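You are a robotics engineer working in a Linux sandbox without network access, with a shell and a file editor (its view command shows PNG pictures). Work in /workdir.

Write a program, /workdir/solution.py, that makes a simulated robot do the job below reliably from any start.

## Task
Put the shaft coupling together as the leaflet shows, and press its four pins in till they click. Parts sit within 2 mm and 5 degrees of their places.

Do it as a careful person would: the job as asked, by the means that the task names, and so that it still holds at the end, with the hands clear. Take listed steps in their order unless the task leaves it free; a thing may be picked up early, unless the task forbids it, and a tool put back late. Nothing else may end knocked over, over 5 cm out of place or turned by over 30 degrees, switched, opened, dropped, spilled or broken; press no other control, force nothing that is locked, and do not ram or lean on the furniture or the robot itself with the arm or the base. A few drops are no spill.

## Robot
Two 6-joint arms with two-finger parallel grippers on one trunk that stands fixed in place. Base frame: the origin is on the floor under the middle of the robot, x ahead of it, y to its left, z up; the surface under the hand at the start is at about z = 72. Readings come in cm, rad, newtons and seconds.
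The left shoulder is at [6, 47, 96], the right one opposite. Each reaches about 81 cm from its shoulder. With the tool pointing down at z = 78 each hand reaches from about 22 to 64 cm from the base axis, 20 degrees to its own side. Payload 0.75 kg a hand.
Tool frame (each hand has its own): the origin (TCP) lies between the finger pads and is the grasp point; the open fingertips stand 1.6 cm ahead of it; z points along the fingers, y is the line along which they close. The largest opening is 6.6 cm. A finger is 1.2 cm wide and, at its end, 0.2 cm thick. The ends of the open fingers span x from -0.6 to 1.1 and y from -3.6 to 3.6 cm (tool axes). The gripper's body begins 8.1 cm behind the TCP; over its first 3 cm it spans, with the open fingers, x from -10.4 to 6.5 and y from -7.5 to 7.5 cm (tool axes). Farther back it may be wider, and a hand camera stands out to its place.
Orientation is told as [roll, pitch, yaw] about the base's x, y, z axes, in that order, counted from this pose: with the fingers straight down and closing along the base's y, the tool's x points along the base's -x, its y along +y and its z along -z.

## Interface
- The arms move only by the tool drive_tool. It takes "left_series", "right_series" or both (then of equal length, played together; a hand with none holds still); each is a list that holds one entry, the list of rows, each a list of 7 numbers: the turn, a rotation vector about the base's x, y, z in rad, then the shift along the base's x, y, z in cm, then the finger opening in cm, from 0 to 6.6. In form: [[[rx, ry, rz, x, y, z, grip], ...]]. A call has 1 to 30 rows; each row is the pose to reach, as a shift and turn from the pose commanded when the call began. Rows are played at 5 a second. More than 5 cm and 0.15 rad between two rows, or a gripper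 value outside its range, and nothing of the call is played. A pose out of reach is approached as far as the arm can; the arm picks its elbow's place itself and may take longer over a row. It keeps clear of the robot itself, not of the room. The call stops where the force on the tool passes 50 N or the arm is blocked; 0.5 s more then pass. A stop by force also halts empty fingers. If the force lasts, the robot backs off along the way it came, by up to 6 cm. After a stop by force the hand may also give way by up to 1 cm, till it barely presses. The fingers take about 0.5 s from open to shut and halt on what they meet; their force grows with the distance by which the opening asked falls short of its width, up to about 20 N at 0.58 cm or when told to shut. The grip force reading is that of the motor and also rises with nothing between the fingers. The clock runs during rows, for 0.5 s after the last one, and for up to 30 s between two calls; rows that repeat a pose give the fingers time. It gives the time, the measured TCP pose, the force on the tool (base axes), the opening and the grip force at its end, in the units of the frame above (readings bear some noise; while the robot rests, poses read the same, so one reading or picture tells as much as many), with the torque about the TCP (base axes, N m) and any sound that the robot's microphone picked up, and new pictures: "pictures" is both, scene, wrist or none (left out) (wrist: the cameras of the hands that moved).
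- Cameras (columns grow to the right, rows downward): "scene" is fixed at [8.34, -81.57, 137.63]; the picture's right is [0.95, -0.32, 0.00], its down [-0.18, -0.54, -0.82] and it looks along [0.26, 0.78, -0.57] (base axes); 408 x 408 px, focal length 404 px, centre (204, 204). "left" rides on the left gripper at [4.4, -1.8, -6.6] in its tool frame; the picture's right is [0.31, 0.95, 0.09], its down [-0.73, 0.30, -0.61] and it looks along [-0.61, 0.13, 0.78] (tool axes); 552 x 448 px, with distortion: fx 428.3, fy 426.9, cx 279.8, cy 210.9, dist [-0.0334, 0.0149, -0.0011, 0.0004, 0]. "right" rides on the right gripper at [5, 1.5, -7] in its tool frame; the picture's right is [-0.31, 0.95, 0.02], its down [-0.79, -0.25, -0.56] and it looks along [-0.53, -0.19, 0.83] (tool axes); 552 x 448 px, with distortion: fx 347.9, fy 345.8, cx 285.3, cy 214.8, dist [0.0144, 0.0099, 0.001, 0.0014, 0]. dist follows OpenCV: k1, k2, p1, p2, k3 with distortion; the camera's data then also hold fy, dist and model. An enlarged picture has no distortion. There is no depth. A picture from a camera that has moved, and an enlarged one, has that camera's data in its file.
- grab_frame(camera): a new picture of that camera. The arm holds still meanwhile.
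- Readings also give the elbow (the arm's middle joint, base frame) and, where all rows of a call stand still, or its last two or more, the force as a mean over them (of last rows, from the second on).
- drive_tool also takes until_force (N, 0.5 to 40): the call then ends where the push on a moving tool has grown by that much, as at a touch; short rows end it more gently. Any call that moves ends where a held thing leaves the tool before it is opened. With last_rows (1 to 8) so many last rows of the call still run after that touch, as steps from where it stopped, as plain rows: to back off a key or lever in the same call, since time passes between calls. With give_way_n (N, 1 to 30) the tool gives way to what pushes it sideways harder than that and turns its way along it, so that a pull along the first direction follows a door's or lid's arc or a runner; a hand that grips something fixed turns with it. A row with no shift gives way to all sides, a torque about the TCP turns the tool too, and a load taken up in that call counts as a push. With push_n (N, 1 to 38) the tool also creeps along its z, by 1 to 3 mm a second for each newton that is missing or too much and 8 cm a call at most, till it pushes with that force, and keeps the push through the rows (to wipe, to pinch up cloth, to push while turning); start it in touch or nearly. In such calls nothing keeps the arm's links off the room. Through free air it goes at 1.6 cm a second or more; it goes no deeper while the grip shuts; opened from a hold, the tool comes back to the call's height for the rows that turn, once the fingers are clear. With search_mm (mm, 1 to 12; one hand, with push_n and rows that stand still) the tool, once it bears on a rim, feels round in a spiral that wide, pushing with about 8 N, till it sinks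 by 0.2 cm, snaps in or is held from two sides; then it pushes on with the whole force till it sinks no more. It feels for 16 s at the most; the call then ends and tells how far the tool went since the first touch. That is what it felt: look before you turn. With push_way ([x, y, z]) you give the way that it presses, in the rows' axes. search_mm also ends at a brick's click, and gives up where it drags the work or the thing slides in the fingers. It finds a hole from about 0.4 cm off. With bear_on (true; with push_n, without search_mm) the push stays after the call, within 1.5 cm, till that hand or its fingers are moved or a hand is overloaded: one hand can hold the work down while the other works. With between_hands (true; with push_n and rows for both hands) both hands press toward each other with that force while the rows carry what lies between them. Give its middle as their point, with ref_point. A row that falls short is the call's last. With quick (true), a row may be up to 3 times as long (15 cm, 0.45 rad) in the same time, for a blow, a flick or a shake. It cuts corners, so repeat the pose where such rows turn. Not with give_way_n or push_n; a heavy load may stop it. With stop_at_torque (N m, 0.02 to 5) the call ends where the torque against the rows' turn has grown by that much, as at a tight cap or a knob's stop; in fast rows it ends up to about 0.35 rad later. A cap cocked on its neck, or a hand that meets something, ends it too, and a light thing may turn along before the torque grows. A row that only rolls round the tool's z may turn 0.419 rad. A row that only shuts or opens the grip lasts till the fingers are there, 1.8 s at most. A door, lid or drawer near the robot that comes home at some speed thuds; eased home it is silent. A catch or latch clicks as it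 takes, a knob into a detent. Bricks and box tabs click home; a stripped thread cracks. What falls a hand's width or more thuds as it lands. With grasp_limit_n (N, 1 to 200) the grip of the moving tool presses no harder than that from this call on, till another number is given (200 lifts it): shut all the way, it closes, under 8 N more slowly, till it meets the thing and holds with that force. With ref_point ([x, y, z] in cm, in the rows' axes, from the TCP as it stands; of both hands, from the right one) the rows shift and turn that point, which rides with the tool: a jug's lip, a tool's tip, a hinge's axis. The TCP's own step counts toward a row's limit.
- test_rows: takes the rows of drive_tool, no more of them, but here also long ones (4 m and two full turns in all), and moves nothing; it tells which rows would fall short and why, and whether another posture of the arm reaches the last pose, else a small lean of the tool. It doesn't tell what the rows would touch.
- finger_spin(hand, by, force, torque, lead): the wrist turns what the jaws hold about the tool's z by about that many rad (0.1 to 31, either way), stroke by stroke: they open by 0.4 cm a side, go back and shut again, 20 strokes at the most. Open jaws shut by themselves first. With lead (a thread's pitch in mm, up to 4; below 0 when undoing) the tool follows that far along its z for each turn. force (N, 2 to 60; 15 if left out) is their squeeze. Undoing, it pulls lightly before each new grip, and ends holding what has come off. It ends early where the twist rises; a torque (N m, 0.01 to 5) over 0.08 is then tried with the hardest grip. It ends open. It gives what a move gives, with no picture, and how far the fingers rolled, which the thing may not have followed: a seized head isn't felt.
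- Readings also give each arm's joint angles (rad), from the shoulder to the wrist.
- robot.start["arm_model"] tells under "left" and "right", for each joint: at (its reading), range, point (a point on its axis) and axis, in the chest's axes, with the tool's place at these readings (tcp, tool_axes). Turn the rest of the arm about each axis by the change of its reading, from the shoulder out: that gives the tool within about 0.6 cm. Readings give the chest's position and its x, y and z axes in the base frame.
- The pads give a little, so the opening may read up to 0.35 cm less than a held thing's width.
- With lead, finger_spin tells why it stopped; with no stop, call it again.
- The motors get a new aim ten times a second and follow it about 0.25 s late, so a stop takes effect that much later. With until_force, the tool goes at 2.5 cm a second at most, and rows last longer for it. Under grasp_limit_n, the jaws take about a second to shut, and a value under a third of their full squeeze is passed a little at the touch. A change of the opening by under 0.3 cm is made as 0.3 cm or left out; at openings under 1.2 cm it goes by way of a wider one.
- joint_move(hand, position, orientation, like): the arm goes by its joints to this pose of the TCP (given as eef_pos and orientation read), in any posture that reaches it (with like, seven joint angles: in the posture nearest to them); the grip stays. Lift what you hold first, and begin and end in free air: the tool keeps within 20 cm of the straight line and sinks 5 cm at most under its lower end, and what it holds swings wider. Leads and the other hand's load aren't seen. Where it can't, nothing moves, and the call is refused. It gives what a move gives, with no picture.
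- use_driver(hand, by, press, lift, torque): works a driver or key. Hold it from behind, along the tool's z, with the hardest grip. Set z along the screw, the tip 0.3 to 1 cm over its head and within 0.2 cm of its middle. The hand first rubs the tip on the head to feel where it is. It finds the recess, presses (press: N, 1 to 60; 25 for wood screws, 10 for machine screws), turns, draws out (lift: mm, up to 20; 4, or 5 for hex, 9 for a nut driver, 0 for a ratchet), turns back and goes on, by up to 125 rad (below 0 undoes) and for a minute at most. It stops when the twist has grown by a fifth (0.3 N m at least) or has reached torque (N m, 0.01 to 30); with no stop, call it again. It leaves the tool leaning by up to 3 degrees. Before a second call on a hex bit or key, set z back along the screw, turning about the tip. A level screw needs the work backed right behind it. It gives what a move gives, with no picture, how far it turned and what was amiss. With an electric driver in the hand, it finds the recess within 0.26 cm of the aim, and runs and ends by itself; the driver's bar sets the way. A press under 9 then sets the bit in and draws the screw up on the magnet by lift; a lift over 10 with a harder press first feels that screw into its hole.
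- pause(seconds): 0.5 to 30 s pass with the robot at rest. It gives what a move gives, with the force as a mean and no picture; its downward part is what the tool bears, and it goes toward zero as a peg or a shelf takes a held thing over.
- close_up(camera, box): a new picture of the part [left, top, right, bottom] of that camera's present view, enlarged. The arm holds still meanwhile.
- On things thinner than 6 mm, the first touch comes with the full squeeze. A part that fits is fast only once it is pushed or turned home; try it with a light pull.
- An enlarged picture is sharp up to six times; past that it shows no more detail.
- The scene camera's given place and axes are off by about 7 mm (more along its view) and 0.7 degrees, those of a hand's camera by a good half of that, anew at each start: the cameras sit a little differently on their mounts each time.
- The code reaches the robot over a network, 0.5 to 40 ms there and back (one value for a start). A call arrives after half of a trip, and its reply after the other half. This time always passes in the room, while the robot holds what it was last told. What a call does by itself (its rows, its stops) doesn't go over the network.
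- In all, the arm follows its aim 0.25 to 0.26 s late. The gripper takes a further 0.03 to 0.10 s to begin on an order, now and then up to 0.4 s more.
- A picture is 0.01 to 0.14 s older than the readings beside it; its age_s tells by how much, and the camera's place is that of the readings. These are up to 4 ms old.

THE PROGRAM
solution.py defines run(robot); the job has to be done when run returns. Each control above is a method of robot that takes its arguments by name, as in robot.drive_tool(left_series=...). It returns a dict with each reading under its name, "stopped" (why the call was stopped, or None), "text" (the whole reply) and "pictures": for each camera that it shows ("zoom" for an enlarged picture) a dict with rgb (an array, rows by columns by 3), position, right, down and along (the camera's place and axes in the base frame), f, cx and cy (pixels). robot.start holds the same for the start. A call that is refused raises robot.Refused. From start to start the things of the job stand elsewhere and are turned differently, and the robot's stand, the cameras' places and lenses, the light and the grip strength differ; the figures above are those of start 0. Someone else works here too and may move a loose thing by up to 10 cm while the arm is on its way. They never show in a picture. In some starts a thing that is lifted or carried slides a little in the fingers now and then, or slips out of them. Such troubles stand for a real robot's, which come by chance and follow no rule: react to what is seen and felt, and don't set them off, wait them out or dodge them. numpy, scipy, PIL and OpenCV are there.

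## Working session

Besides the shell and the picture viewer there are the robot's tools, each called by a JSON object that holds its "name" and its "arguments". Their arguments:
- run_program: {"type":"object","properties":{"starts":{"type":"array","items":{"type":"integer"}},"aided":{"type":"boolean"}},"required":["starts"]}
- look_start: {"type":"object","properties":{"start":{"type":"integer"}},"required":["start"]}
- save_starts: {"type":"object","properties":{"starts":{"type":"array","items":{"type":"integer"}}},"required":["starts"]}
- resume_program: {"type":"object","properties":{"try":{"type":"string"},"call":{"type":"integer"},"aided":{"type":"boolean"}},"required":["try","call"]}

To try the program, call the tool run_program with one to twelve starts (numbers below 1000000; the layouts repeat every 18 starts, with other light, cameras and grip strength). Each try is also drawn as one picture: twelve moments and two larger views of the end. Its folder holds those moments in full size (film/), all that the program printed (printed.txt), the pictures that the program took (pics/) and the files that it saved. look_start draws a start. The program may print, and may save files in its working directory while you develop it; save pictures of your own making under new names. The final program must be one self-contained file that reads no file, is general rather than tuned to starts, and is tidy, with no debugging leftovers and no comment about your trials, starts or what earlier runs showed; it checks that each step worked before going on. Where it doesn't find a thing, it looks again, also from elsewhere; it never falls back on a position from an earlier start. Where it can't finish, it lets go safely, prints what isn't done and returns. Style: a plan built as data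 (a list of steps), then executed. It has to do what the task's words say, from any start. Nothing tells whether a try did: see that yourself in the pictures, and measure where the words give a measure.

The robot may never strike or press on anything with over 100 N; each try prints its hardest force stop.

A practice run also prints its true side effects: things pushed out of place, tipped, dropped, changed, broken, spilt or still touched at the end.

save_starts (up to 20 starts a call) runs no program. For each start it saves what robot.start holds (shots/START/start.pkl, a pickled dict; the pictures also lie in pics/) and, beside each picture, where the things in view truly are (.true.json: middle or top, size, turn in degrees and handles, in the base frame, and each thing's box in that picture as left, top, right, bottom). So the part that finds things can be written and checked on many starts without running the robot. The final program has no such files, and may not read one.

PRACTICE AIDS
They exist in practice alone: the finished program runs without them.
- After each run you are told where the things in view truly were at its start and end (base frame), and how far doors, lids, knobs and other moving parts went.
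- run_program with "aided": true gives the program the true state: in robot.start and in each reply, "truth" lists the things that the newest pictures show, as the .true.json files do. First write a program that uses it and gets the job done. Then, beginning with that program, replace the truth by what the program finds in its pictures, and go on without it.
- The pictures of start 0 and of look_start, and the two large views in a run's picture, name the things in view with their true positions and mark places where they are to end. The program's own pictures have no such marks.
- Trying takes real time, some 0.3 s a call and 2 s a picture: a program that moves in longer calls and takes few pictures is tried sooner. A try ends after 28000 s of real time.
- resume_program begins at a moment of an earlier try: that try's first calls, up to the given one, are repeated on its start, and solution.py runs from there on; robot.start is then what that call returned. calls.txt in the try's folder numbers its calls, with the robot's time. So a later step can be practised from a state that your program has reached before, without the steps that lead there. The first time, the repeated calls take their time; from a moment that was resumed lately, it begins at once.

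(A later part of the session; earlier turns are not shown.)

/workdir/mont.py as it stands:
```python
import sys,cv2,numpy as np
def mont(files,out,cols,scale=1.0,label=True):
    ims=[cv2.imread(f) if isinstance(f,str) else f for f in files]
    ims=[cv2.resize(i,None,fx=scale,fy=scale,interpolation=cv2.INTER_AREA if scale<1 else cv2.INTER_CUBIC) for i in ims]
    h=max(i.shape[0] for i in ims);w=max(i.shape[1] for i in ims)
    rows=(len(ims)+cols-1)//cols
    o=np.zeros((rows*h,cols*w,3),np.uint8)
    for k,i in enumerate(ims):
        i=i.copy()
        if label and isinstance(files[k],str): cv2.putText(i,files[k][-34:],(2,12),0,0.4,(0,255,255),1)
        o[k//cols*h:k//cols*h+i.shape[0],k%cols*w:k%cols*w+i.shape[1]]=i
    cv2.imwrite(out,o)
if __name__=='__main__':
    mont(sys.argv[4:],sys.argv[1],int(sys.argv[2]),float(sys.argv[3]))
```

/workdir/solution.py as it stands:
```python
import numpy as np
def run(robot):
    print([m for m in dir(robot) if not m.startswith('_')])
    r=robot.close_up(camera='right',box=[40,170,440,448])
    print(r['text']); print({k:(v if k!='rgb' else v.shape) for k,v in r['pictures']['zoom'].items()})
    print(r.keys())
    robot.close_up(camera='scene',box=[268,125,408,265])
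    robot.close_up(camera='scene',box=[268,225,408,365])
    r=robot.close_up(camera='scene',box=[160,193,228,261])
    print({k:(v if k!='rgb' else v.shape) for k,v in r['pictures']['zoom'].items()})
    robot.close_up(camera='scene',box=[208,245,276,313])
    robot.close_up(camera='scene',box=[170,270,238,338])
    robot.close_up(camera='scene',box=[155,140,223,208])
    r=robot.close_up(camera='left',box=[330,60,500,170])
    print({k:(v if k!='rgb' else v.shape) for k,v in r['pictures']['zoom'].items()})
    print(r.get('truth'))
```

{"name": "run_program", "arguments": {"starts": [0], "aided": true}}

```text
start 0: the program ran to its end; ended at 0 s after 8 calls; force stops 0; side effects: none; picture: runs/002_start0/film.png
truly, at the start (base frame, cm): coupling half middle [32.0, -2.9, 75.8], turned -50.0 degrees; coupling hub middle [37.3, -22.1, 74.4], turned -140.0 degrees; rubber bush middle [24.4, -18.1, 73.3], turned 38.0 degrees; rubber bush middle [27.0, -24.7, 73.3], turned -86.0 degrees; rubber bush middle [27.9, -28.9, 73.3], turned 54.0 degrees; rubber bush middle [28.6, -33.5, 73.3], turned 22.0 degrees; coupling pin middle [32.7, 30.0, 74.4], turned 12.0 degrees; coupling pin middle [34.9, 22.3, 74.4], turned -179.0 degrees; coupling pin middle [43.2, 30.0, 74.4], turned 86.0 degrees; coupling pin middle [45.9, 23.9, 74.4], turned 94.0 degrees; coupling pin tray middle [39.6, 26.4, 73.0], turned -80.0 degrees; flapped carton near flap middle [59.3, 5.7, 81.4], turned to 186.0 degrees (shut 0.0, open 186.0); coupling bush tray middle [32.2, -25.7, 72.7], turned -78.0 degrees; shaft coupling leaflet middle [61.1, -27.6, 85.3], turned -92.0 degrees; steel sleeve middle [65.0, 37.4, 79.0], turned 101.0 degrees; steel sleeve middle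 [67.3, 35.8, 79.5], turned 48.0 degrees
truly, at the end (base frame, cm): coupling half middle [32.0, -2.9, 75.8], turned -50.0 degrees; coupling hub middle [37.3, -22.1, 74.4], turned -140.0 degrees; rubber bush middle [24.4, -18.1, 73.3], turned 38.0 degrees; rubber bush middle [27.0, -24.7, 73.3], turned -86.0 degrees; rubber bush middle [27.9, -28.9, 73.3], turned 54.0 degrees; rubber bush middle [28.6, -33.5, 73.3], turned 22.0 degrees; coupling pin middle [32.7, 30.0, 74.4], turned 12.0 degrees; coupling pin middle [34.9, 22.3, 74.4], turned -179.0 degrees; coupling pin middle [43.2, 30.0, 74.4], turned 86.0 degrees; coupling pin middle [45.9, 23.9, 74.4], turned 94.0 degrees; coupling pin tray middle [39.6, 26.4, 73.0], turned -80.0 degrees; flapped carton near flap middle [59.3, 5.7, 81.4], turned to 186.0 degrees (shut 0.0, open 186.0); coupling bush tray middle [32.2, -25.7, 72.7], turned -78.0 degrees; shaft coupling leaflet middle [61.1, -27.6, 85.3], turned -92.0 degrees; steel sleeve middle [65.0, 37.4, 79.0], turned 101.0 degrees; steel sleeve middle [67.3, 35.8, 79.5], turned 48.0 degrees
truly, parts that move: flapped carton near flap turns from 0 (shut) to 186 (open) degrees: 186 at the start, 186 to 186 on the way, 186 at the end
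array([ 33.12,  16.65, 106.58]), 'right': array([-0.3121,  0.9477, -0.0667]), 'down': array([0.7406, 0.2867, 0.6077]), 'along': array([ 0.5951,  0.1403, -0.7914]), 'f': 1373.4, 'cx': -161.1, 'cy': 535.3, 'age_s': 0.02, 'rgb': (449, 552, 3)}
[{'name': 'coupling half', 'centre': [32.0, -2.9, 75.8], 'size': [10.2, 10.2, 7.6], 'yaw': -50.0, 'tilt': 0, 'foot_top_z': [72.0, 79.6]}, {'name': 'coupling hub', 'centre': [37.3, -22.1, 74.4], 'size': [10.2, 10.2, 4.0], 'yaw': -140.0, 'tilt': 0, 'foot_top_z': [72.4, 76.4]}, {'name': 'rubber bush', 'centre': [24.4, -18.1, 73.3], 'size': [2.0, 2.0, 1.8], 'yaw': 38.0, 'tilt': 0, 'foot_top_z': [72.4, 74.2]}, {'name': 'rubber bush', 'centre': [27.0, -24.7, 73.3], 'size': [2.0, 2.0, 1.8], 'yaw': -86.0, 'tilt': 0, 'foot_top_z': [72.4, 74.2]}, {'name': 'rubber bush', 'centre': [27.9, -28.9, 73.3], 'size': [2.0, 2.0, 1.8], 'yaw': 54.0, 'tilt': 0, 'foot_top_z': [72.4, 74.2]}, {'name': 'rubber bush', 'centre': [28.6, -33.5, 73.3], 'size': [2.0, 2.0, 1.8], 'yaw': 22.0, 'tilt': 0, 'foot_top_z': [72.4, 74.2]}, {'name': 'coupling pin', 'centre': [32.7, 30.0, 74.4], 'size': [1.6, 1.6, 4.0], 'yaw': 12.0, 'tilt': 0, 'foot_top_z': [72.4, 76.4]}, {'name': 'coupling pin', 'centre': [34.9, 22.3, 74.4], 'size': [1.6, 1.6, 4.0], 'yaw': -179.0, 'tilt': 0, 'foot_top_z': [72.4, 76.4]}, {'name': 'coupling pin', 'centre': [43.2, 30.0, 74.4], 'size': [1.6, 1.6, 4.0], 'yaw': 86.0, 'tilt': 0, 'foot_top_z': [72.4, 76.4]}, {'name': 'coupling pin', 'centre': [45.9, 23.9, 74.4], 'size': [1.6, 1.6, 4.0], 'yaw': 94.0, 'tilt': 0, 'foot_top_z': [72.4, 76.4]}, {'name': 'coupling pin tray', 'centre': [39.6, 26.4, 73.0], 'size': [24.0, 26.0, 2.0], 'yaw': -80.0, 'tilt': 0, 'foot_top_z': [72.0, 74.0]}, {'name': 'flapped carton near flap', 'centre': [59.3, 5.7, 81.4], 'handles':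 [[53.5, 6.3, 80.8]], 'moves': 'turns', 'axis': [-0.11, -0.99, 0.0], 'pivot': [66.2, 4.9, 82.1], 'now': 186.0, 'shut_open': [0.0, 186.0]}, {'name': 'coupling bush tray', 'centre': [32.2, -25.7, 72.7], 'size': [24.0, 26.0, 1.4], 'yaw': -78.0, 'tilt': 0, 'foot_top_z': [72.0, 73.4]}, {'name': 'shaft coupling leaflet', 'centre': [61.1, -27.6, 85.3], 'size': [42.0, 19.3, 26.5], 'yaw': -92.0, 'tilt': 0, 'foot_top_z': [72.0, 98.5]}, {'name': 'steel sleeve', 'centre': [65.0, 37.4, 79.0], 'size': [8.0, 2.4, 2.4], 'yaw': 101.0, 'tilt': 91, 'foot_top_z': [75.0, 83.0]}, {'name': 'steel sleeve', 'centre': [67.3, 35.8, 79.5], 'size': [8.0, 2.4, 2.4], 'yaw': 48.0, 'tilt': 21, 'foot_top_z': [77.0, 82.1]}]
```

```bash
cd /workdir; ls -R runs/002_start0; cut -c1-900 runs/002_start0/printed.txt; cat runs/002_start0/calls.txt; python3 mont.py v/a.png 3 1 $(ls runs/002_start0/pics/*zoom*.png)
```

```text
runs/002_start0:
calls.txt
film
film.png
pics
printed.txt
solution.py

runs/002_start0/film:
00_0s.png
01_0s.png
02_0s.png
03_0s.png
04_0s.png
05_0s.png
06_0s.png
07_0s.png
08_0s.png
09_0s.png
10_0s.png
11_0s.png

runs/002_start0/pics:
000_left.json
000_left.png
000_right.json
000_right.png
000_scene.json
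000_scene.png
001_zoom.json
001_zoom.png
002_zoom.json
002_zoom.png
003_zoom.json
003_zoom.png
004_zoom.json
004_zoom.png
005_zoom.json
005_zoom.png
006_zoom.json
006_zoom.png
007_zoom.json
007_zoom.png
008_zoom.json
008_zoom.png
['Refused', 'start']
1.39 times; it has an f, cx and cy of its own
{'position': array([ 28.85,  -8.81, 107.98]), 'right': array([ 0.3041,  0.9518, -0.0399]), 'down': array([ 0.7988, -0.2319,  0.5552]), 'along': array([ 0.5192, -0.2007, -0.8308]), 'f': 483.0, 'cx': 338.2, 'cy': 124.3, 'age_s': 0.023, 'rgb': (449, 552, 3)}
dict_keys(['stopped', 'text', '1.39 times; it has an f, cx and cy of its own', 'truth', 'pictures'])
{'position': array([  8.34, -81.57, 137.63]), 'right': array([ 0.9474, -0.3202,  0.    ]), 'down': array([-0.1834, -0.5428, -0.8196]), 'along': array([ 0.2624,  0.7764, -0.573 ]), 'f': 2421.7, 'cx': 264.0, 'cy': 66.0, 'age_s': 0.031, 'rgb': (408, 408, 3)}
{'position': array([ 33.12,  16.65, 106.58]), 'right': array([-0.3121,  0.9477, -0.0667]), 'down': array([0.7406, 0.2867, 0.6077]), 'along': array([ 0.5951,  0.1403, -0.7914]), 'f': 1373.4, 'cx': -161.1, 'cy': 535.3, 'age_s': 0.02, 'rgb': (449, 552, 3)}
[{'name': 'coupling half', 'centre': [32.0, -2.9, 75.8], 'size': [10.2, 10.2, 7.6], 'yaw': -50.0, 'tilt': 0, 'foot_top_z': [72.0, 79.6]}, {'name': 'coupling hub', 'centre': [37.3, -22.1, 74.4], 'size': [10.2, 10.2, 4.0], 'yaw': -140.0, 'tilt': 0, 'foot_top_z': [72.4, 76.4]}, {'name': 'rubber bush', 'centre': [24.4, -18.1, 73.3], 'size': [2.0, 2.0, 1.8], 'yaw': 38.0, 'tilt': 0, 'foot_top_z': [72.4, 74.2]}, {'name': 'rubber bush', 'centre': [27.0, -24.7, 73.3], 'size': [2.0, 2.0, 1.8], 'yaw': -86.0, 'tilt': 0, 'foot_top_z': [72.4, 74.2]}, {'name': 'rubber bush', 'centre': [27.9, -28.9, 73.3], 'size': [2.0, 2.0, 1.8], 'yaw': 54.0, 'tilt':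 0, 'foot_top_z': [72.4, 74.2]}, {'name': 'rubber bush', 'centre': [28.6, -33.5, 73.3], 'size': [2.0, 2.0, 1.8], 'yaw': 22.0, 'tilt': 0, 'foot_top_z': [72.4, 74.2]}, {'name': 'coupling pin', 'centre': [32.7, 30.0, 74.4], 'size': [1.6, 1.6, 4.0], 'yaw': 12.0
1 0.0 s close_up
2 0.1 s close_up
3 0.1 s close_up
4 0.1 s close_up
5 0.1 s close_up
6 0.1 s close_up
7 0.2 s close_up
8 0.2 s close_up
```

View /workdir/v/a.png

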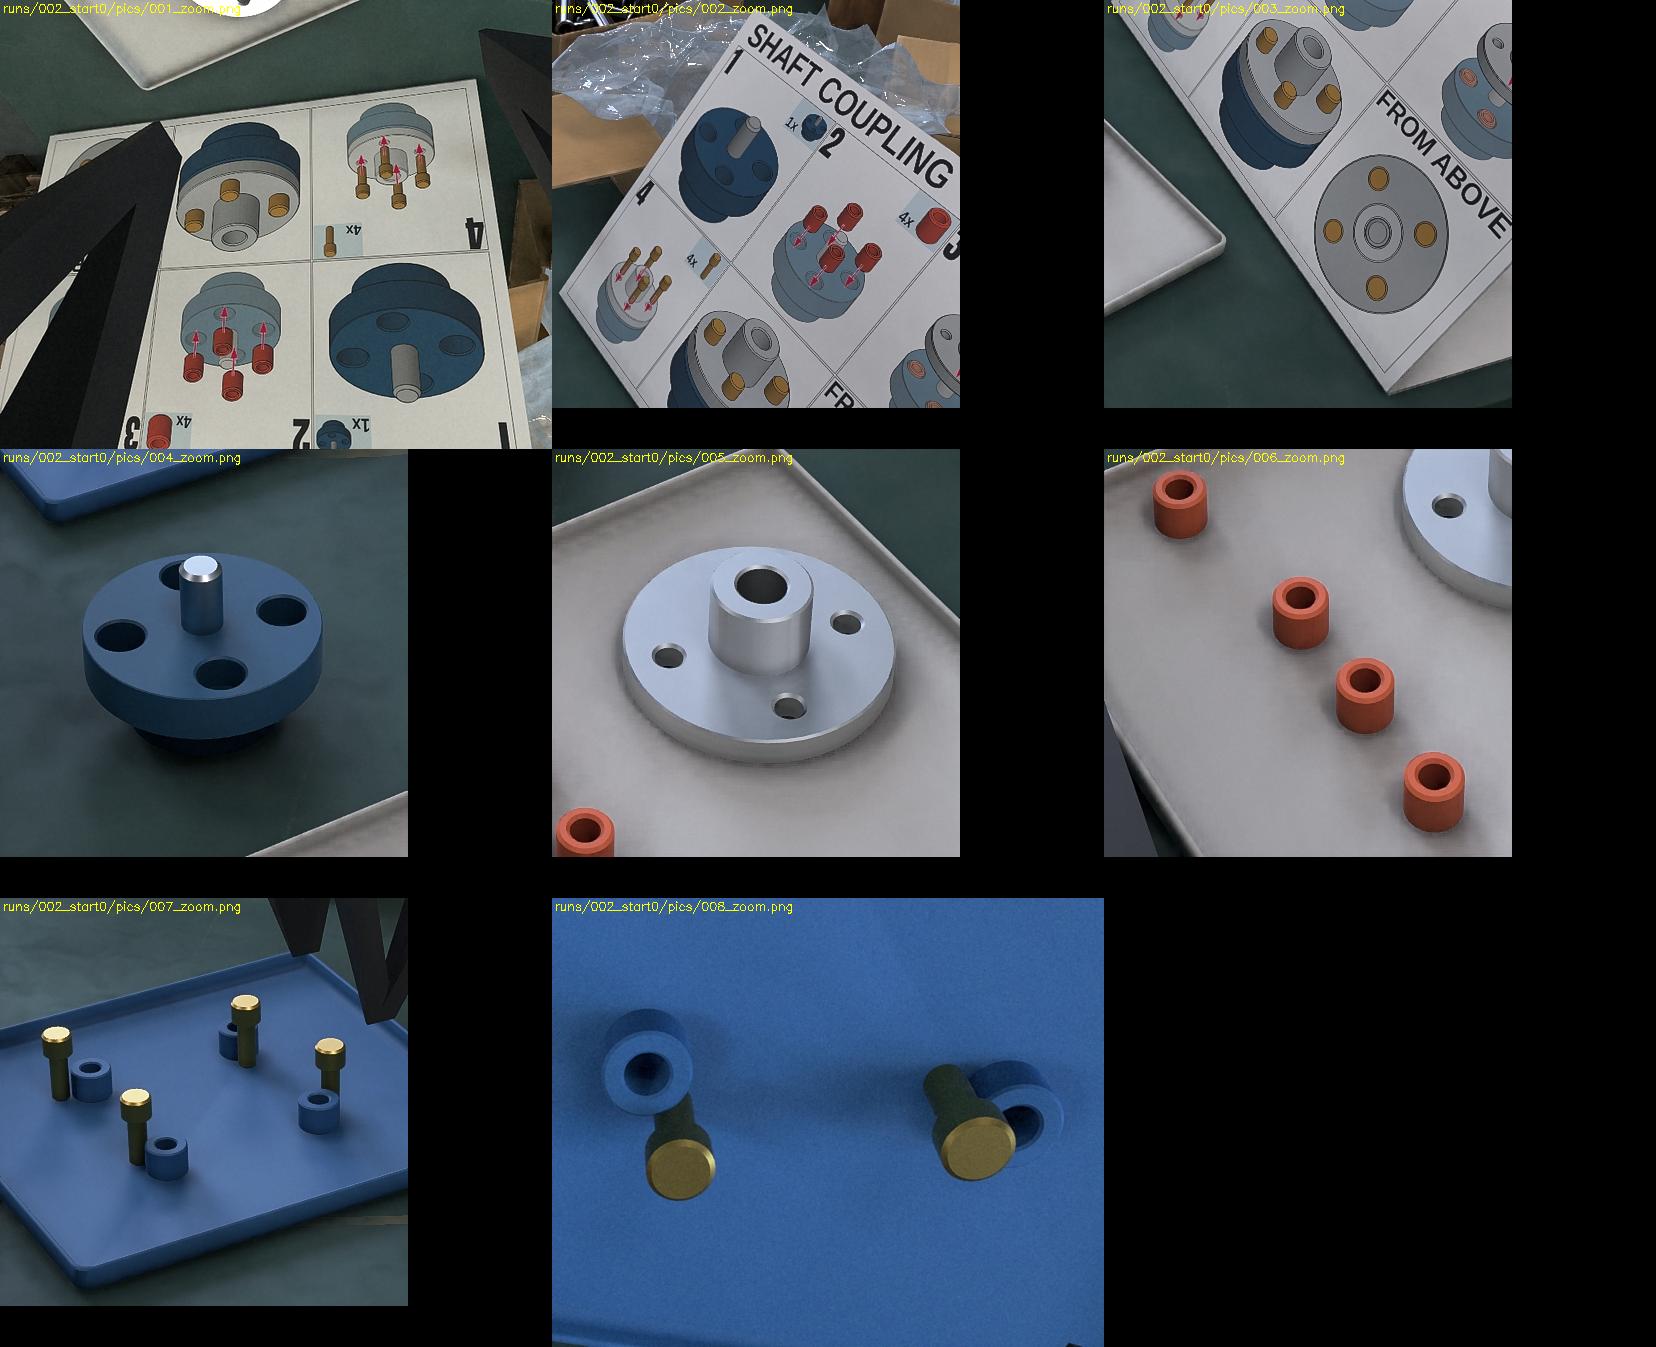

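```bash
cd /workdir; cat > base.py <<'E'
import numpy as np, cv2, pickle, time
from scipy.spatial.transform import Rotation as Rot
np.set_printoptions(precision=3,suppress=True,linewidth=200)
DOWN=np.diag([-1.,1.,-1.])
def rz(a): return Rot.from_rotvec([0,0,a]).as_matrix()
class B:
    def __init__(s,robot):
        s.r=robot; s.last=dict(robot.start); s.log=[]
    def upd(s,r):
        s.last.update(r); return r
    def pose(s,h):
        return np.array(s.last[h+'_eef_pos']), Rot.from_euler('xyz',s.last[h+'_orientation']).as_matrix()@DOWN
    def rel(s,h,d,w=(0,0,0),g=6.6,step=2.5,hold=0,**k):
        d=np.array(d,float);w=np.array(w,float)
        n=int(max(1,np.ceil(np.linalg.norm(d)/step),np.ceil(np.linalg.norm(w)/0.12)))
        rows=[[*(w*i/n),*(d*i/n),g] for i in list(range(1,n+1))+[n]*hold]
        rows=[[float(x) for x in r] for r in rows]
        return s.upd(s.r.drive_tool(**{h+'_series':[rows]},**k))
    def err(s,h,p,R):
        p0,R0=s.pose(h)
        return np.array(p)-p0,Rot.from_matrix(R@R0.T).as_rotvec()
    def go(s,h,p,R,g=6.6,it=1,**k):
        for i in range(it):
            d,w=s.err(h,p,R)
            r=s.rel(h,d,w,g,**k)
            d,w=s.err(h,p,R)
            print('go',h,r['time'],d,np.degrees(w),r['stopped'],r[h+'_force'])
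        return r
    def things(s,n): return [t for t in s.last['truth'] if t['name']==n]
E
cat base.py > solution.py; cat >> solution.py <<'E'
def run(robot):
    b=B(robot)
    half=b.things('coupling half')[0]['centre']; hub=b.things('coupling hub')[0]['centre']
    bush=b.things('rubber bush')[1]['centre']; pin=b.things('coupling pin')[1]['centre']
    t=time.time()
    r=b.go('right',[half[0],half[1],86],DOWN,it=6)
    print(r['text'],time.time()-t)
    for i in range(3):
        r=b.upd(robot.pause(seconds=1)); print(r['right_eef_pos'],r['right_joint angles'])
    t=time.time()
    r=robot.grab_frame(camera='right'); print(r['text'],r.keys(),time.time()-t)
    for ax in range(3):
      for sg in [1]*8+[-1]*12:
        d=np.zeros(3);d[ax]=sg*0.1
        r=b.rel('right',d); print(ax,sg,r['right_eef_pos'],r['right_orientation'],r['right_joint angles'],r['right_force'])
    b.go('right',[half[0],half[1],86],DOWN,g=2.0)
    robot.grab_frame(camera='right')
    b.go('right',[half[0],half[1],86],DOWN,g=0)
    robot.grab_frame(camera='right')
    robot.close_up(camera='scene',box=[140,140,250,250])
    b.go('right',[hub[0],hub[1],83],DOWN,it=2)
    robot.grab_frame(camera='right')
    b.go('right',[bush[0],bush[1],78],DOWN,g=3.5,it=2)
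    robot.grab_frame(camera='right')
    robot.grab_frame(camera='scene')
    b.go('left',[pin[0],pin[1],81],DOWN,g=3.5,it=2)
    robot.grab_frame(camera='left')
    b.go('left',[pin[0],pin[1],81],DOWN,g=0,it=1)
    robot.grab_frame(camera='left')
E
```

```text
(no output)
```

{"name": "run_program", "arguments": {"starts": [0], "aided": true}}

```text
start 0: the program ran to its end; ended at 65 s after 87 calls; force stops 0; side effects: none; picture: runs/003_start0/film.png
truly, at the start (base frame, cm): coupling half middle [32.0, -2.9, 75.8], turned -50.0 degrees; coupling hub middle [37.3, -22.1, 74.4], turned -140.0 degrees; rubber bush middle [24.4, -18.1, 73.3], turned 38.0 degrees; rubber bush middle [27.0, -24.7, 73.3], turned -86.0 degrees; rubber bush middle [27.9, -28.9, 73.3], turned 54.0 degrees; rubber bush middle [28.6, -33.5, 73.3], turned 22.0 degrees; coupling pin middle [32.7, 30.0, 74.4], turned 12.0 degrees; coupling pin middle [34.9, 22.3, 74.4], turned -179.0 degrees; coupling pin middle [43.2, 30.0, 74.4], turned 86.0 degrees; coupling pin middle [45.9, 23.9, 74.4], turned 94.0 degrees; coupling pin tray middle [39.6, 26.4, 73.0], turned -80.0 degrees; flapped carton near flap middle [59.3, 5.7, 81.4], turned to 186.0 degrees (shut 0.0, open 186.0); coupling bush tray middle [32.2, -25.7, 72.7], turned -78.0 degrees; shaft coupling leaflet middle [61.1, -27.6, 85.3], turned -92.0 degrees; steel sleeve middle [65.0, 37.4, 79.0], turned 101.0 degrees; steel sleeve middle [67.3, 35.8, 79.5], turned 48.0 degrees
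truly, at the end (base frame, cm): coupling half middle [32.0, -2.9, 75.8], turned -50.0 degrees; coupling hub middle [37.3, -22.1, 74.4], turned -140.0 degrees; rubber bush middle [24.4, -18.1, 73.3], turned 38.0 degrees; rubber bush middle [27.0, -24.7, 73.3], turned -86.0 degrees; rubber bush middle [27.9, -28.9, 73.3], turned 54.0 degrees; rubber bush middle [28.6, -33.5, 73.3], turned 22.0 degrees; coupling pin middle [32.7, 30.0, 74.4], turned 12.0 degrees; coupling pin middle [34.9, 22.3, 74.4], turned -179.0 degrees; coupling pin middle [43.2, 30.0, 74.4], turned 86.0 degrees; coupling pin middle [45.9, 23.9, 74.4], turned 94.0 degrees; coupling bush tray middle [32.2, -25.7, 72.7], turned -78.0 degrees; coupling pin tray middle [39.6, 26.4, 73.0], turned -80.0 degrees; flapped carton near flap middle [59.3, 5.7, 81.4], turned to 186.0 degrees (shut 0.0, open 186.0); shaft coupling leaflet middle [61.1, -27.6, 85.3], turned -92.0 degrees; steel sleeve middle [65.0, 37.4, 79.0], turned 101.0 degrees; steel sleeve middle [67.3, 35.8, 79.5], turned 48.0 degrees
truly, parts that move: flapped carton near flap turns from 0 (shut) to 186 (open) degrees: 186 at the start, 186 to 186 on the way, 186 at the end
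, -1.6]
2 1 [31.34, -3.43, 85.49] [-0.019, 0.01, 0.002] [1.044, 0.648, 0.0, 1.293, 0.0, 1.222, 1.042] [-0.4, 1.5, -1.6]
2 1 [31.34, -3.45, 85.56] [-0.017, 0.011, 0.003] [1.044, 0.648, 0.0, 1.293, 0.0, 1.222, 1.04] [1.4, 2.9, -1.5]
2 1 [31.31, -3.49, 85.6] [-0.019, 0.01, 0.004] [1.044, 0.646, 0.0, 1.293, 0.0, 1.225, 1.04] [1.4, 2.6, -1.9]
2 1 [31.28, -3.53, 85.63] [-0.021, 0.012, 0.004] [1.044, 0.646, 0.0, 1.293, 0.0, 1.229, 1.04] [0.7, 1.5, -2.4]
2 -1 [31.3, -3.49, 85.66] [-0.019, 0.012, 0.004] [1.044, 0.644, 0.0, 1.293, 0.0, 1.227, 1.04] [1.4, 3.6, -2.1]
2 -1 [31.32, -3.46, 85.65] [-0.017, 0.01, 0.003] [1.044, 0.644, 0.0, 1.293, 0.0, 1.223, 1.04] [0.6, 1.8, -0.6]
2 -1 [31.33, -3.45, 85.65] [-0.017, 0.01, 0.003] [1.044, 0.644, 0.0, 1.293, 0.0, 1.223, 1.04] [0.6, 1.8, -1.8]
2 -1 [31.35, -3.39, 85.65] [-0.014, 0.007, 0.004] [1.044, 0.644, 0.0, 1.293, 0.0, 1.22, 1.04] [1.9, 3.3, -1.0]
2 -1 [31.4, -3.33, 85.65] [-0.01, 0.007, 0.004] [1.044, 0.644, 0.0, 1.293, 0.0, 1.216, 1.038] [1.2, 4.7, -0.7]
2 -1 [31.4, -3.32, 85.65] [-0.01, 0.005, 0.004] [1.044, 0.644, 0.0, 1.293, 0.0, 1.215, 1.038] [0.5, 1.1, -1.4]
2 -1 [31.46, -3.23, 85.59] [-0.007, 0.004, 0.004] [1.044, 0.646, 0.0, 1.295, 0.0, 1.211, 1.038] [2.0, 5.1, -1.1]
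2 -1 [31.42, -3.27, 85.52] [-0.007, 0.004, 0.004] [1.044, 0.646, 0.0, 1.299, 0.0, 1.206, 1.038] [2.8, 5.2, -0.6]
2 -1 [31.43, -3.25, 85.52] [-0.006, 0.003, 0.003] [1.044, 0.646, 0.0, 1.299, 0.0, 1.206, 1.038] [1.7, 3.2, -0.6]
2 -1 [31.45, -3.22, 85.52] [-0.006, 0.002, 0.003] [1.044, 0.646, 0.0, 1.299, 0.0, 1.204, 1.038] [1.9, 2.8, 0.5]
2 -1 [31.45, -3.22, 85.4] [-0.004, 0.002, 0.003] [1.044, 0.646, 0.0, 1.3, 0.0, 1.199, 1.038] [1.5, 2.9, 0.7]
2 -1 [31.44, -3.22, 85.39] [-0.004, 0.002, 0.003] [1.044, 0.646, 0.0, 1.302, 0.0, 1.199, 1.038] [2.0, 4.2, -0.2]
go right 54.4 [ 0.25  0.19 -0.06] [ 0.    -0.115 -0.229] None [-2.2, -3.1, -0.5]
go right 55.6 [-0.1  -0.07 -0.36] [-0.115  0.     0.   ] None [-2.1, -3.0, 0.3]
go right 58.0 [-0.15 -0.36  0.38] [-0.402 -0.4    0.173] None [2.8, 3.3, -1.6]
go right 58.7 [-0.04 -0.03 -0.07] [ 0.115 -0.114 -0.287] None [2.4, 4.2, -2.4]
go right 60.3 [-0.24  0.52 -0.48] [-0.114  0.287  0.401] None [2.6, 1.9, -2.3]
go right 61.0 [ 0.02  0.14 -0.38] [-0.4    0.631  0.17 ] None [-1.2, -1.9, 2.1]
go left 63.1 [-0.3   0.2  -0.79] [0.802 1.031 0.007] None [0.7, -1.0, 1.3]
go left 63.9 [ 0.02 -0.01  0.1 ] [ 0.229 -0.115  0.114] None [0.7, -0.4, 1.0]
go left 65.1 [ 0.06 -0.09  0.19] [ 0.114 -0.115  0.114] None [-0.1, -0.5, 1.5]
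```

```bash
cd /workdir; head -75 runs/003_start0/printed.txt | cut -c1-400;  python3 mont.py v/a.png 3 1 $(ls runs/003_start0/pics/*.png | tail -n +4)
```

```text
go right 1.9 [0.11 0.73 0.02] [0.286 0.    0.   ] None [-1.9, -5.9, -0.2]
go right 2.7 [ 0.   -0.05  0.  ] [0.115 0.115 0.   ] None [-2.7, -4.6, -0.6]
go right 3.4 [-0.03 -0.32  0.  ] [-0.573  0.23   0.113] None [-0.2, -0.8, 0.7]
go right 4.1 [ 0.02 -0.12  0.01] [0.    0.115 0.   ] None [-0.2, -0.4, 0.2]
go right 4.8 [ 0.11 -0.07  0.  ] [ 0.229 -0.115 -0.   ] None [1.1, 2.3, 0.7]
go right 5.6 [ 0.12 -0.05  0.  ] [ 0.229 -0.172 -0.115] None [-0.2, 1.1, -0.4]
time: 5.6
left_eef_pos: [37.31, 18.62, 99.85]
left_orientation: [0.021, 0.021, -0.002]
left_force: [-2.8, 1.2, -1.6]
left_torque: [-0.01, -0.07, 0.0]
left_gripper_width: 6.6
left_grip_force: 0.0
left_joint angles: [0.737, 0.246, 0.0, 1.452, 0.0, 1.473, 0.733]
left_elbow: [15.7, 38.18, 123.6]
right_eef_pos: [31.88, -2.85, 86.0]
right_orientation: [-0.004, 0.003, 0.002]
right_force: [-0.2, 1.1, -0.4]
right_torque: [0.03, -0.06, -0.01]
right_gripper_width: 6.6
right_grip_force: 0.0
right_joint angles: [1.04, 0.658, 0.0, 1.258, 0.002, 1.23, 1.038]
right_elbow: [17.68, -27.11, 116.09]
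right joints allow a turn about the tool's z of: [1.92, -4.014]
chest position: [0.01, -0.01, 95.98]
chest axes: [[1.0, 0.0, 0.0], [0.0, 1.0, 0.0], [0.0, 0.0, 1.0]] 3.6240129470825195
[31.88, -2.85, 85.99] [1.04, 0.658, 0.0, 1.258, 0.002, 1.23, 1.037]
[31.88, -2.85, 85.99] [1.04, 0.658, 0.0, 1.258, 0.002, 1.23, 1.037]
[31.88, -2.85, 85.99] [1.04, 0.658, 0.0, 1.258, 0.002, 1.23, 1.037]
taken dict_keys(['stopped', 'text', 'taken', 'truth', 'pictures']) 0.4889216423034668
0 1 [31.88, -2.85, 85.99] [-0.004, 0.003, 0.002] [1.04, 0.658, 0.0, 1.258, 0.002, 1.23, 1.037] [0.1, -0.4, -0.6]
0 1 [31.92, -2.81, 85.91] [0.0, 0.0, 0.003] [1.04, 0.658, 0.0, 1.26, 0.002, 1.225, 1.037] [1.0, 3.5, -0.1]
0 1 [31.95, -2.83, 85.91] [0.0, 0.0, 0.003] [1.04, 0.658, 0.0, 1.26, 0.0, 1.225, 1.035] [-0.9, 0.0, -0.4]
0 1 [31.98, -2.85, 85.91] [0.0, 0.0, 0.003] [1.038, 0.658, 0.0, 1.26, 0.0, 1.225, 1.035] [0.3, -0.1, -0.4]
0 1 [32.12, -2.93, 85.92] [-0.002, 0.0, 0.002] [1.035, 0.658, 0.0, 1.26, 0.0, 1.225, 1.033] [-1.0, -0.9, -0.5]
0 1 [32.23, -3.04, 85.89] [-0.003, 0.001, 0.002] [1.033, 0.658, 0.0, 1.26, 0.0, 1.227, 1.03] [-2.6, -2.6, 0.3]
0 1 [32.33, -3.0, 86.06] [-0.002, 0.001, 0.002] [1.031, 0.658, 0.0, 1.255, 0.0, 1.232, 1.028] [-3.8, -5.0, -0.5]
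0 1 [32.34, -3.01, 86.06] [-0.002, 0.001, 0.002] [1.031, 0.658, 0.0, 1.255, 0.0, 1.232, 1.028] [-3.6, -3.5, 0.5]
0 -1 [32.34, -3.01, 86.06] [-0.002, 0.001, 0.002] [1.031, 0.658, 0.0, 1.255, 0.0, 1.232, 1.028] [-2.8, -5.1, 0.4]
0 -1 [32.34, -3.01, 86.06] [-0.002, 0.001, 0.002] [1.031, 0.658, 0.0, 1.255, 0.0, 1.232, 1.028] [-2.9, -4.4, 0.5]
0 -1 [32.34, -3.01, 86.06] [-0.002, 0.001, 0.002] [1.031, 0.658, 0.0, 1.255, 0.0, 1.232, 1.028] [-2.7, -2.7, 0.9]
0 -1 [32.34, -3.0, 86.06] [-0.002, 0.001, 0.002] [1.031, 0.658, 0.0, 1.255, 0.0, 1.232, 1.028] [-1.4, -3.0, 1.2]
0 -1 [32.36, -2.98, 86.06] [-0.002, 0.0, 0.002] [1.031, 0.658, 0.0, 1.255, 0.0, 1.23, 1.028] [-1.5, -1.1, 0.8]
0 -1 [32.39, -2.95, 86.08] [0.002, 0.0, 0.002] [1.031, 0.658, 0.0, 1.255, 0.0, 1.229, 1.028] [0.9, 0.1, 0.6]
0 -1 [32.39, -2.95, 86.08] [0.002, 0.0, 0.002] [1.031, 0.658, 0.0, 1.255, 0.0, 1.229, 1.028] [1.0, 0.6, 1.1]
0 -1 [32.38, -2.95, 86.0] [0.002, 0.0, 0.0] [1.031, 0.658, 0.0, 1.257, 0.0, 1.225, 1.03] [1.7, 1.6, 1.0]
0 -1 [32.26, -3.09, 85.77] [-0.003, 0.001, 0.0] [1.031, 0.658, 0.0, 1.264, 0.0, 1.223, 1.031] [2.3, 3.6, 0.8]
0 -1 [32.15, -3.18, 85.56] [-0.005, 0.003, -0.002] [1.033, 0.658, 0.0, 1.271, 0.0, 1.218, 1.033] [3.0, 4.4, -0.1]
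0 -1 [32.15, -3.18, 85.56] [-0.005, 0.003, -0.002] [1.033, 0.658, 0.0, 1.272, 0.0, 1.218, 1.033] [2.9, 4.3, 0.3]
0 -1 [31.91, -3.15, 85.45] [-0.007, 0.005, 0.0] [1.037, 0.658, 0.0, 1.276, 0.0, 1.216, 1.037] [3.4, 4.6, -0.4]
1 1 [31.89, -3.14, 85.45] [-0.007, 0.005, -0.002] [1.037, 0.658, 0.0, 1.276, 0.0, 1.216, 1.037] [2.3, 3.3, -0.3]
1 1 [31.85, -3.14, 85.46] [-0.009, 0.005, -0.002] [1.038, 0.658, 0.0, 1.276, 0.0, 1.216, 1.038] [0.6, 0.3, -1.0]
1 1 [31.79, -3.06, 85.64] [-0.011, 0.005, 0.0] [1.04, 0.658, 0.0, 1.269, 0.0, 1.225, 1.04] [-1.6, -4.0, -0.1]
1 1 [31.83, -3.0, 85.74] [-0.009, 0.005, 0.0] [1.04, 0.658, 0.0, 1.265, 0.0, 1.227, 1.04] [-1.8, -4.1, -1.6]
1 1 [31.78, -2.88, 85.83] [-0.007, 0.003, 0.0] [1.042, 0.658, 0.0, 1.262, 0.0, 1.229, 1.042] [-2.2, -3.5, -0.4]
1 1 [31.76, -2.72, 85.96] [-0.003, 0.002, 0.0] [1.044, 0.658, 0.0, 1.257, 0.0, 1.23, 1.044] [-3.4, -5.0, 0.4]
1 1 [31.82, -2.6, 86.0] [-0.002, 0.002, 0.0] [1.044, 0.661, 0.0, 1.25, 0.0, 1.234, 1.044] [-3.5, -5.1, 0.4]
1 1 [31.85, -2.57, 85.95] [-0.002, 0.002, 0.0] [1.044, 0.665, 0.0, 1.246, 0.0, 1.234, 1.044] [-2.1, -5.7, 0.0]
1 -1 [31.83, -2.59, 85.96] [-0.003, 0.002, 0.0] [1.044, 0.665, 0.0, 1.246, 0.0, 1.236, 1.044] [-2.0, -4.1, 0.3]
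1 -1 [31.83, -2.6, 85.96] [-0.003, 0.002, 0.0] [1.044, 0.665, 0.0, 1.246, 0.0, 1.236, 1.044] [-1.5, -3.7, 0.8]
1 -1 [31.85, -2.56, 85.96] [-0.002, 0.002, 0.0] [1.044, 0.665, 0.0, 1.246, 0.0, 1.234, 1.044] [1.0, 1.1, -0.2]
1 -1 [31.84, -2.58, 85.86] [-0.003, 0.002, 0.0] [1.044, 0.665, 0.0, 1.25, 0.0, 1.23, 1.044] [2.3, 3.1, 0.1]
1 -1 [31.73, -2.76, 85.53] [-0.007, 0.003, 0.0] [1.044, 0.665, 0.0, 1.26, 0.0, 1.225, 1.044] [2.8, 3.2, 0.0]
1 -1 [31.73, -2.76, 85.53] [-0.007, 0.003, 0.0] [1.044, 0.665, 0.0, 1.26, 0.0, 1.225, 1.044] [2.3, 4.7, -0.4]
1 -1 [31.6, -3.01, 85.2] [-0.012, 0.007, 0.0] [1.044, 0.665, 0.0, 1.272, 0.0, 1.218, 1.044] [3.7, 5.7, -0.7]
1 -1 [31.56, -3.05, 85.11] [-0.014, 0.007, 0.0] [1.044, 0.665, 0.0, 1.276, 0.0, 1.216, 1.044] [2.4, 5.5, -1.4]
1 -1 [31.52, -3.15, 85.09] [-0.014, 0.008, 0.0] [1.044, 0.661, 0.0, 1.281, 0.0, 1.215, 1.044] [4.6, 5.4, -1.1]
1 -1 [31.48, -3.19, 85.12] [-0.014, 0.007, 0.0] [1.044, 0.66, 0.0, 1.286, 0.0, 1.213, 1.044] [3.5, 5.5, -1.8]
1 -1 [31.45, -3.23, 85.17] [-0.014, 0.007, 0.0] [1.044, 0.656, 0.0, 1.29, 0.0, 1.211, 1.044] [3.6, 5.4, -0.6]
1 -1 [31.43, -3.26, 85.09] [-0.014, 0.007, 0.0] [1.044, 0.656, 0.0, 1.293, 0.0, 1.208, 1.044] [2.1, 6.5, -1.1]
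2 1 [31.43, -3.27, 85.23] [-0.012, 0.007, 0.0] [1.044, 0.653, 0.0, 1.293, 0.0, 1.208, 1.044] [3.3, 5.6, -1.3]
2 1 [31.41, -3.3, 85.27] [-0.014, 0.007, 0.0] [1.044, 0.653, 0.0, 1.293, 0.0, 1.211, 1.044] [2.3, 4.8, -2.5]
2 1 [31.42, -3.3, 85.43] [-0.011, 0.007, 0.0] [1.044, 0.649, 0.0, 1.293, 0.0, 1.211, 1.044] [2.9, 4.7, -1.7]
2 1 [31.41, -3.33, 85.44] [-0.012, 0.007, 0.0] [1.044, 0.649, 0.0, 1.293, 0.0, 1.215, 1.044] [2.3, 5.2, -1.6]
2 1 [31.34, -3.43, 85.49] [-0.019, 0.01, 0.002] [1.044, 0.648, 0.0, 1.293, 0.0, 1.222, 1.042] [-0.4, 1.5, -1.6]
```

View /workdir/v/a.png

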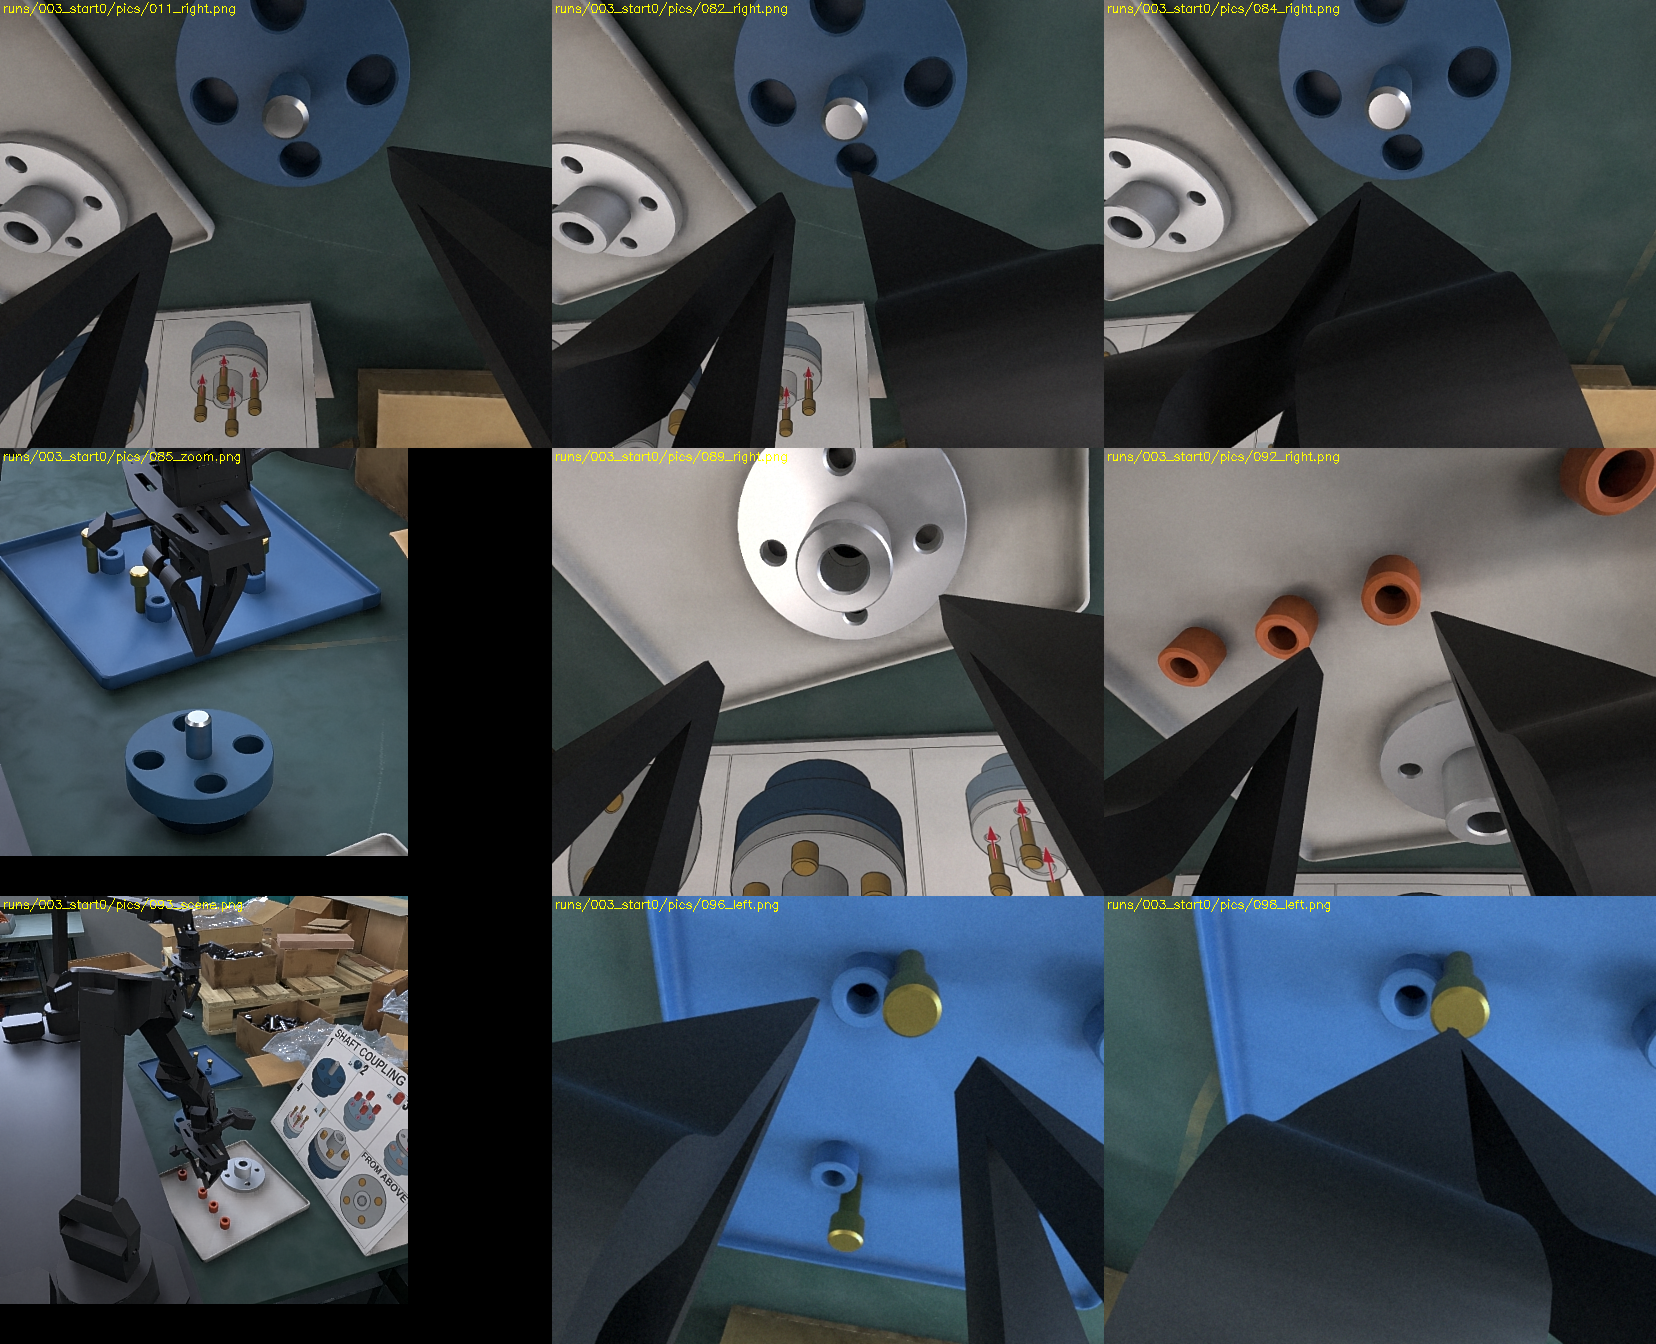

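```bash
cd /workdir; cat >> base.py <<'E'
    def shot(s,label,cam,P=None,rad=None):
        if P is None:
            r=s.r.grab_frame(camera=cam); pic=r['pictures'][cam]; s.full=pic
        else:
            pic=s.full if cam!='scene' else s.r.start['pictures']['scene']
            d=np.array(P)-pic['position']; z=d@pic['along']
            u=pic['cx']+pic['f']*(d@pic['right'])/z; v=pic['cy']+pic['f']*(d@pic['down'])/z; k=pic['f']*rad/z
            H,W=pic['rgb'].shape[:2]
            box=[int(max(0,u-k)),int(max(0,v-k)),int(min(W,u+k)),int(min(H,v+k))]
            try: r=s.r.close_up(camera=cam,box=box)
            except s.r.Refused as e:
                print('refused',e); return
            pic=r['pictures']['zoom']
        s.log.append(dict(label=label,cam=cam,zoom=P is not None,pic=pic,read={k:v for k,v in s.last.items() if k not in('pictures','text','truth')},truth=r.get('truth')))
        return pic
    def save(s): pickle.dump(s.log,open('data.pkl','wb'))
E
cat base.py > solution.py; cat >> solution.py <<'E'
def run(robot):
    b=B(robot)
    half=np.array(b.things('coupling half')[0]['centre']); hub=np.array(b.things('coupling hub')[0]['centre'])
    bushes=[np.array(t['centre']) for t in b.things('rubber bush')]; pins=[np.array(t['centre']) for t in b.things('coupling pin')]
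    A,P=('left','right') if hub[1]>half[1] else ('right','left')
    park={'left':[28,38,102],'right':[28,-45,102]}
    b.go(P,park[P],DOWN)
    Z=lambda z,x=0,y=0: np.array([x,y,z])
    def over_half(h):
        for yaw,z in [(0,16),(0,9),(0.9,9),(-0.9,9),(1.57,9),(-1.57,9)]:
            b.go(h,half+rz(yaw)@Z(z,-2.5),rz(yaw)@DOWN)
            b.shot('half',h); b.shot('half',h,half+Z(1),6)
            if z==9 and yaw in (0,1.57): b.shot('grip','scene',half+Z(14),13)
        b.go(h,half+Z(15),DOWN)
    def fingers(h):
        for g in [6.6,3.5,2.0]:
            b.rel(h,[0,0,0],g=g,hold=3); b.shot('fingers',h)
            p,R=b.pose(h)
            for sg in (1,-1): b.shot('finger%d'%sg,h,p+R@[0,sg*g/2,1.2],1.8)
    b.go(A,np.mean(bushes+[hub]*3,0)+Z(24,-12),DOWN); b.shot('tray',A)
    b.go(A,hub+Z(9,-2),DOWN); b.shot('hub',A); b.shot('hub',A,hub,6)
    b.go(A,hub+Z(5.5,0),DOWN); b.shot('hub',A); b.shot('hub',A,hub,6);b.shot('hub',A,hub+Z(1),3)
    for q in bushes[:2]:
        b.go(A,b.pose(A)[0]+Z(3),DOWN)
        b.go(A,q+Z(9),DOWN);b.go(A,q+Z(5),DOWN); b.shot('bush',A); b.shot('bush',A,q,2)
    fingers(A)
    b.go(A,b.pose(A)[0]+Z(10),DOWN)
    over_half(A)
    b.go(A,park[A],DOWN)
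    b.go(P,np.mean(pins,0)+Z(24,-12),DOWN); b.shot('tray',P)
    for q in pins[:3]:
        b.go(P,q+Z(9),DOWN);b.go(P,q+Z(6),DOWN); b.shot('pin',P); b.shot('pin',P,q+Z(.5),2.2)
    fingers(P)
    b.go(P,b.pose(P)[0]+Z(10),DOWN)
    over_half(P)
    b.go(P,park[P],DOWN)
    b.shot('scene','scene')
    b.shot('half','scene',half,7); b.shot('hub','scene',hub,7)
    b.shot('pin','scene',pins[0],7)
    b.save()
E
```

```text
(no output)
```

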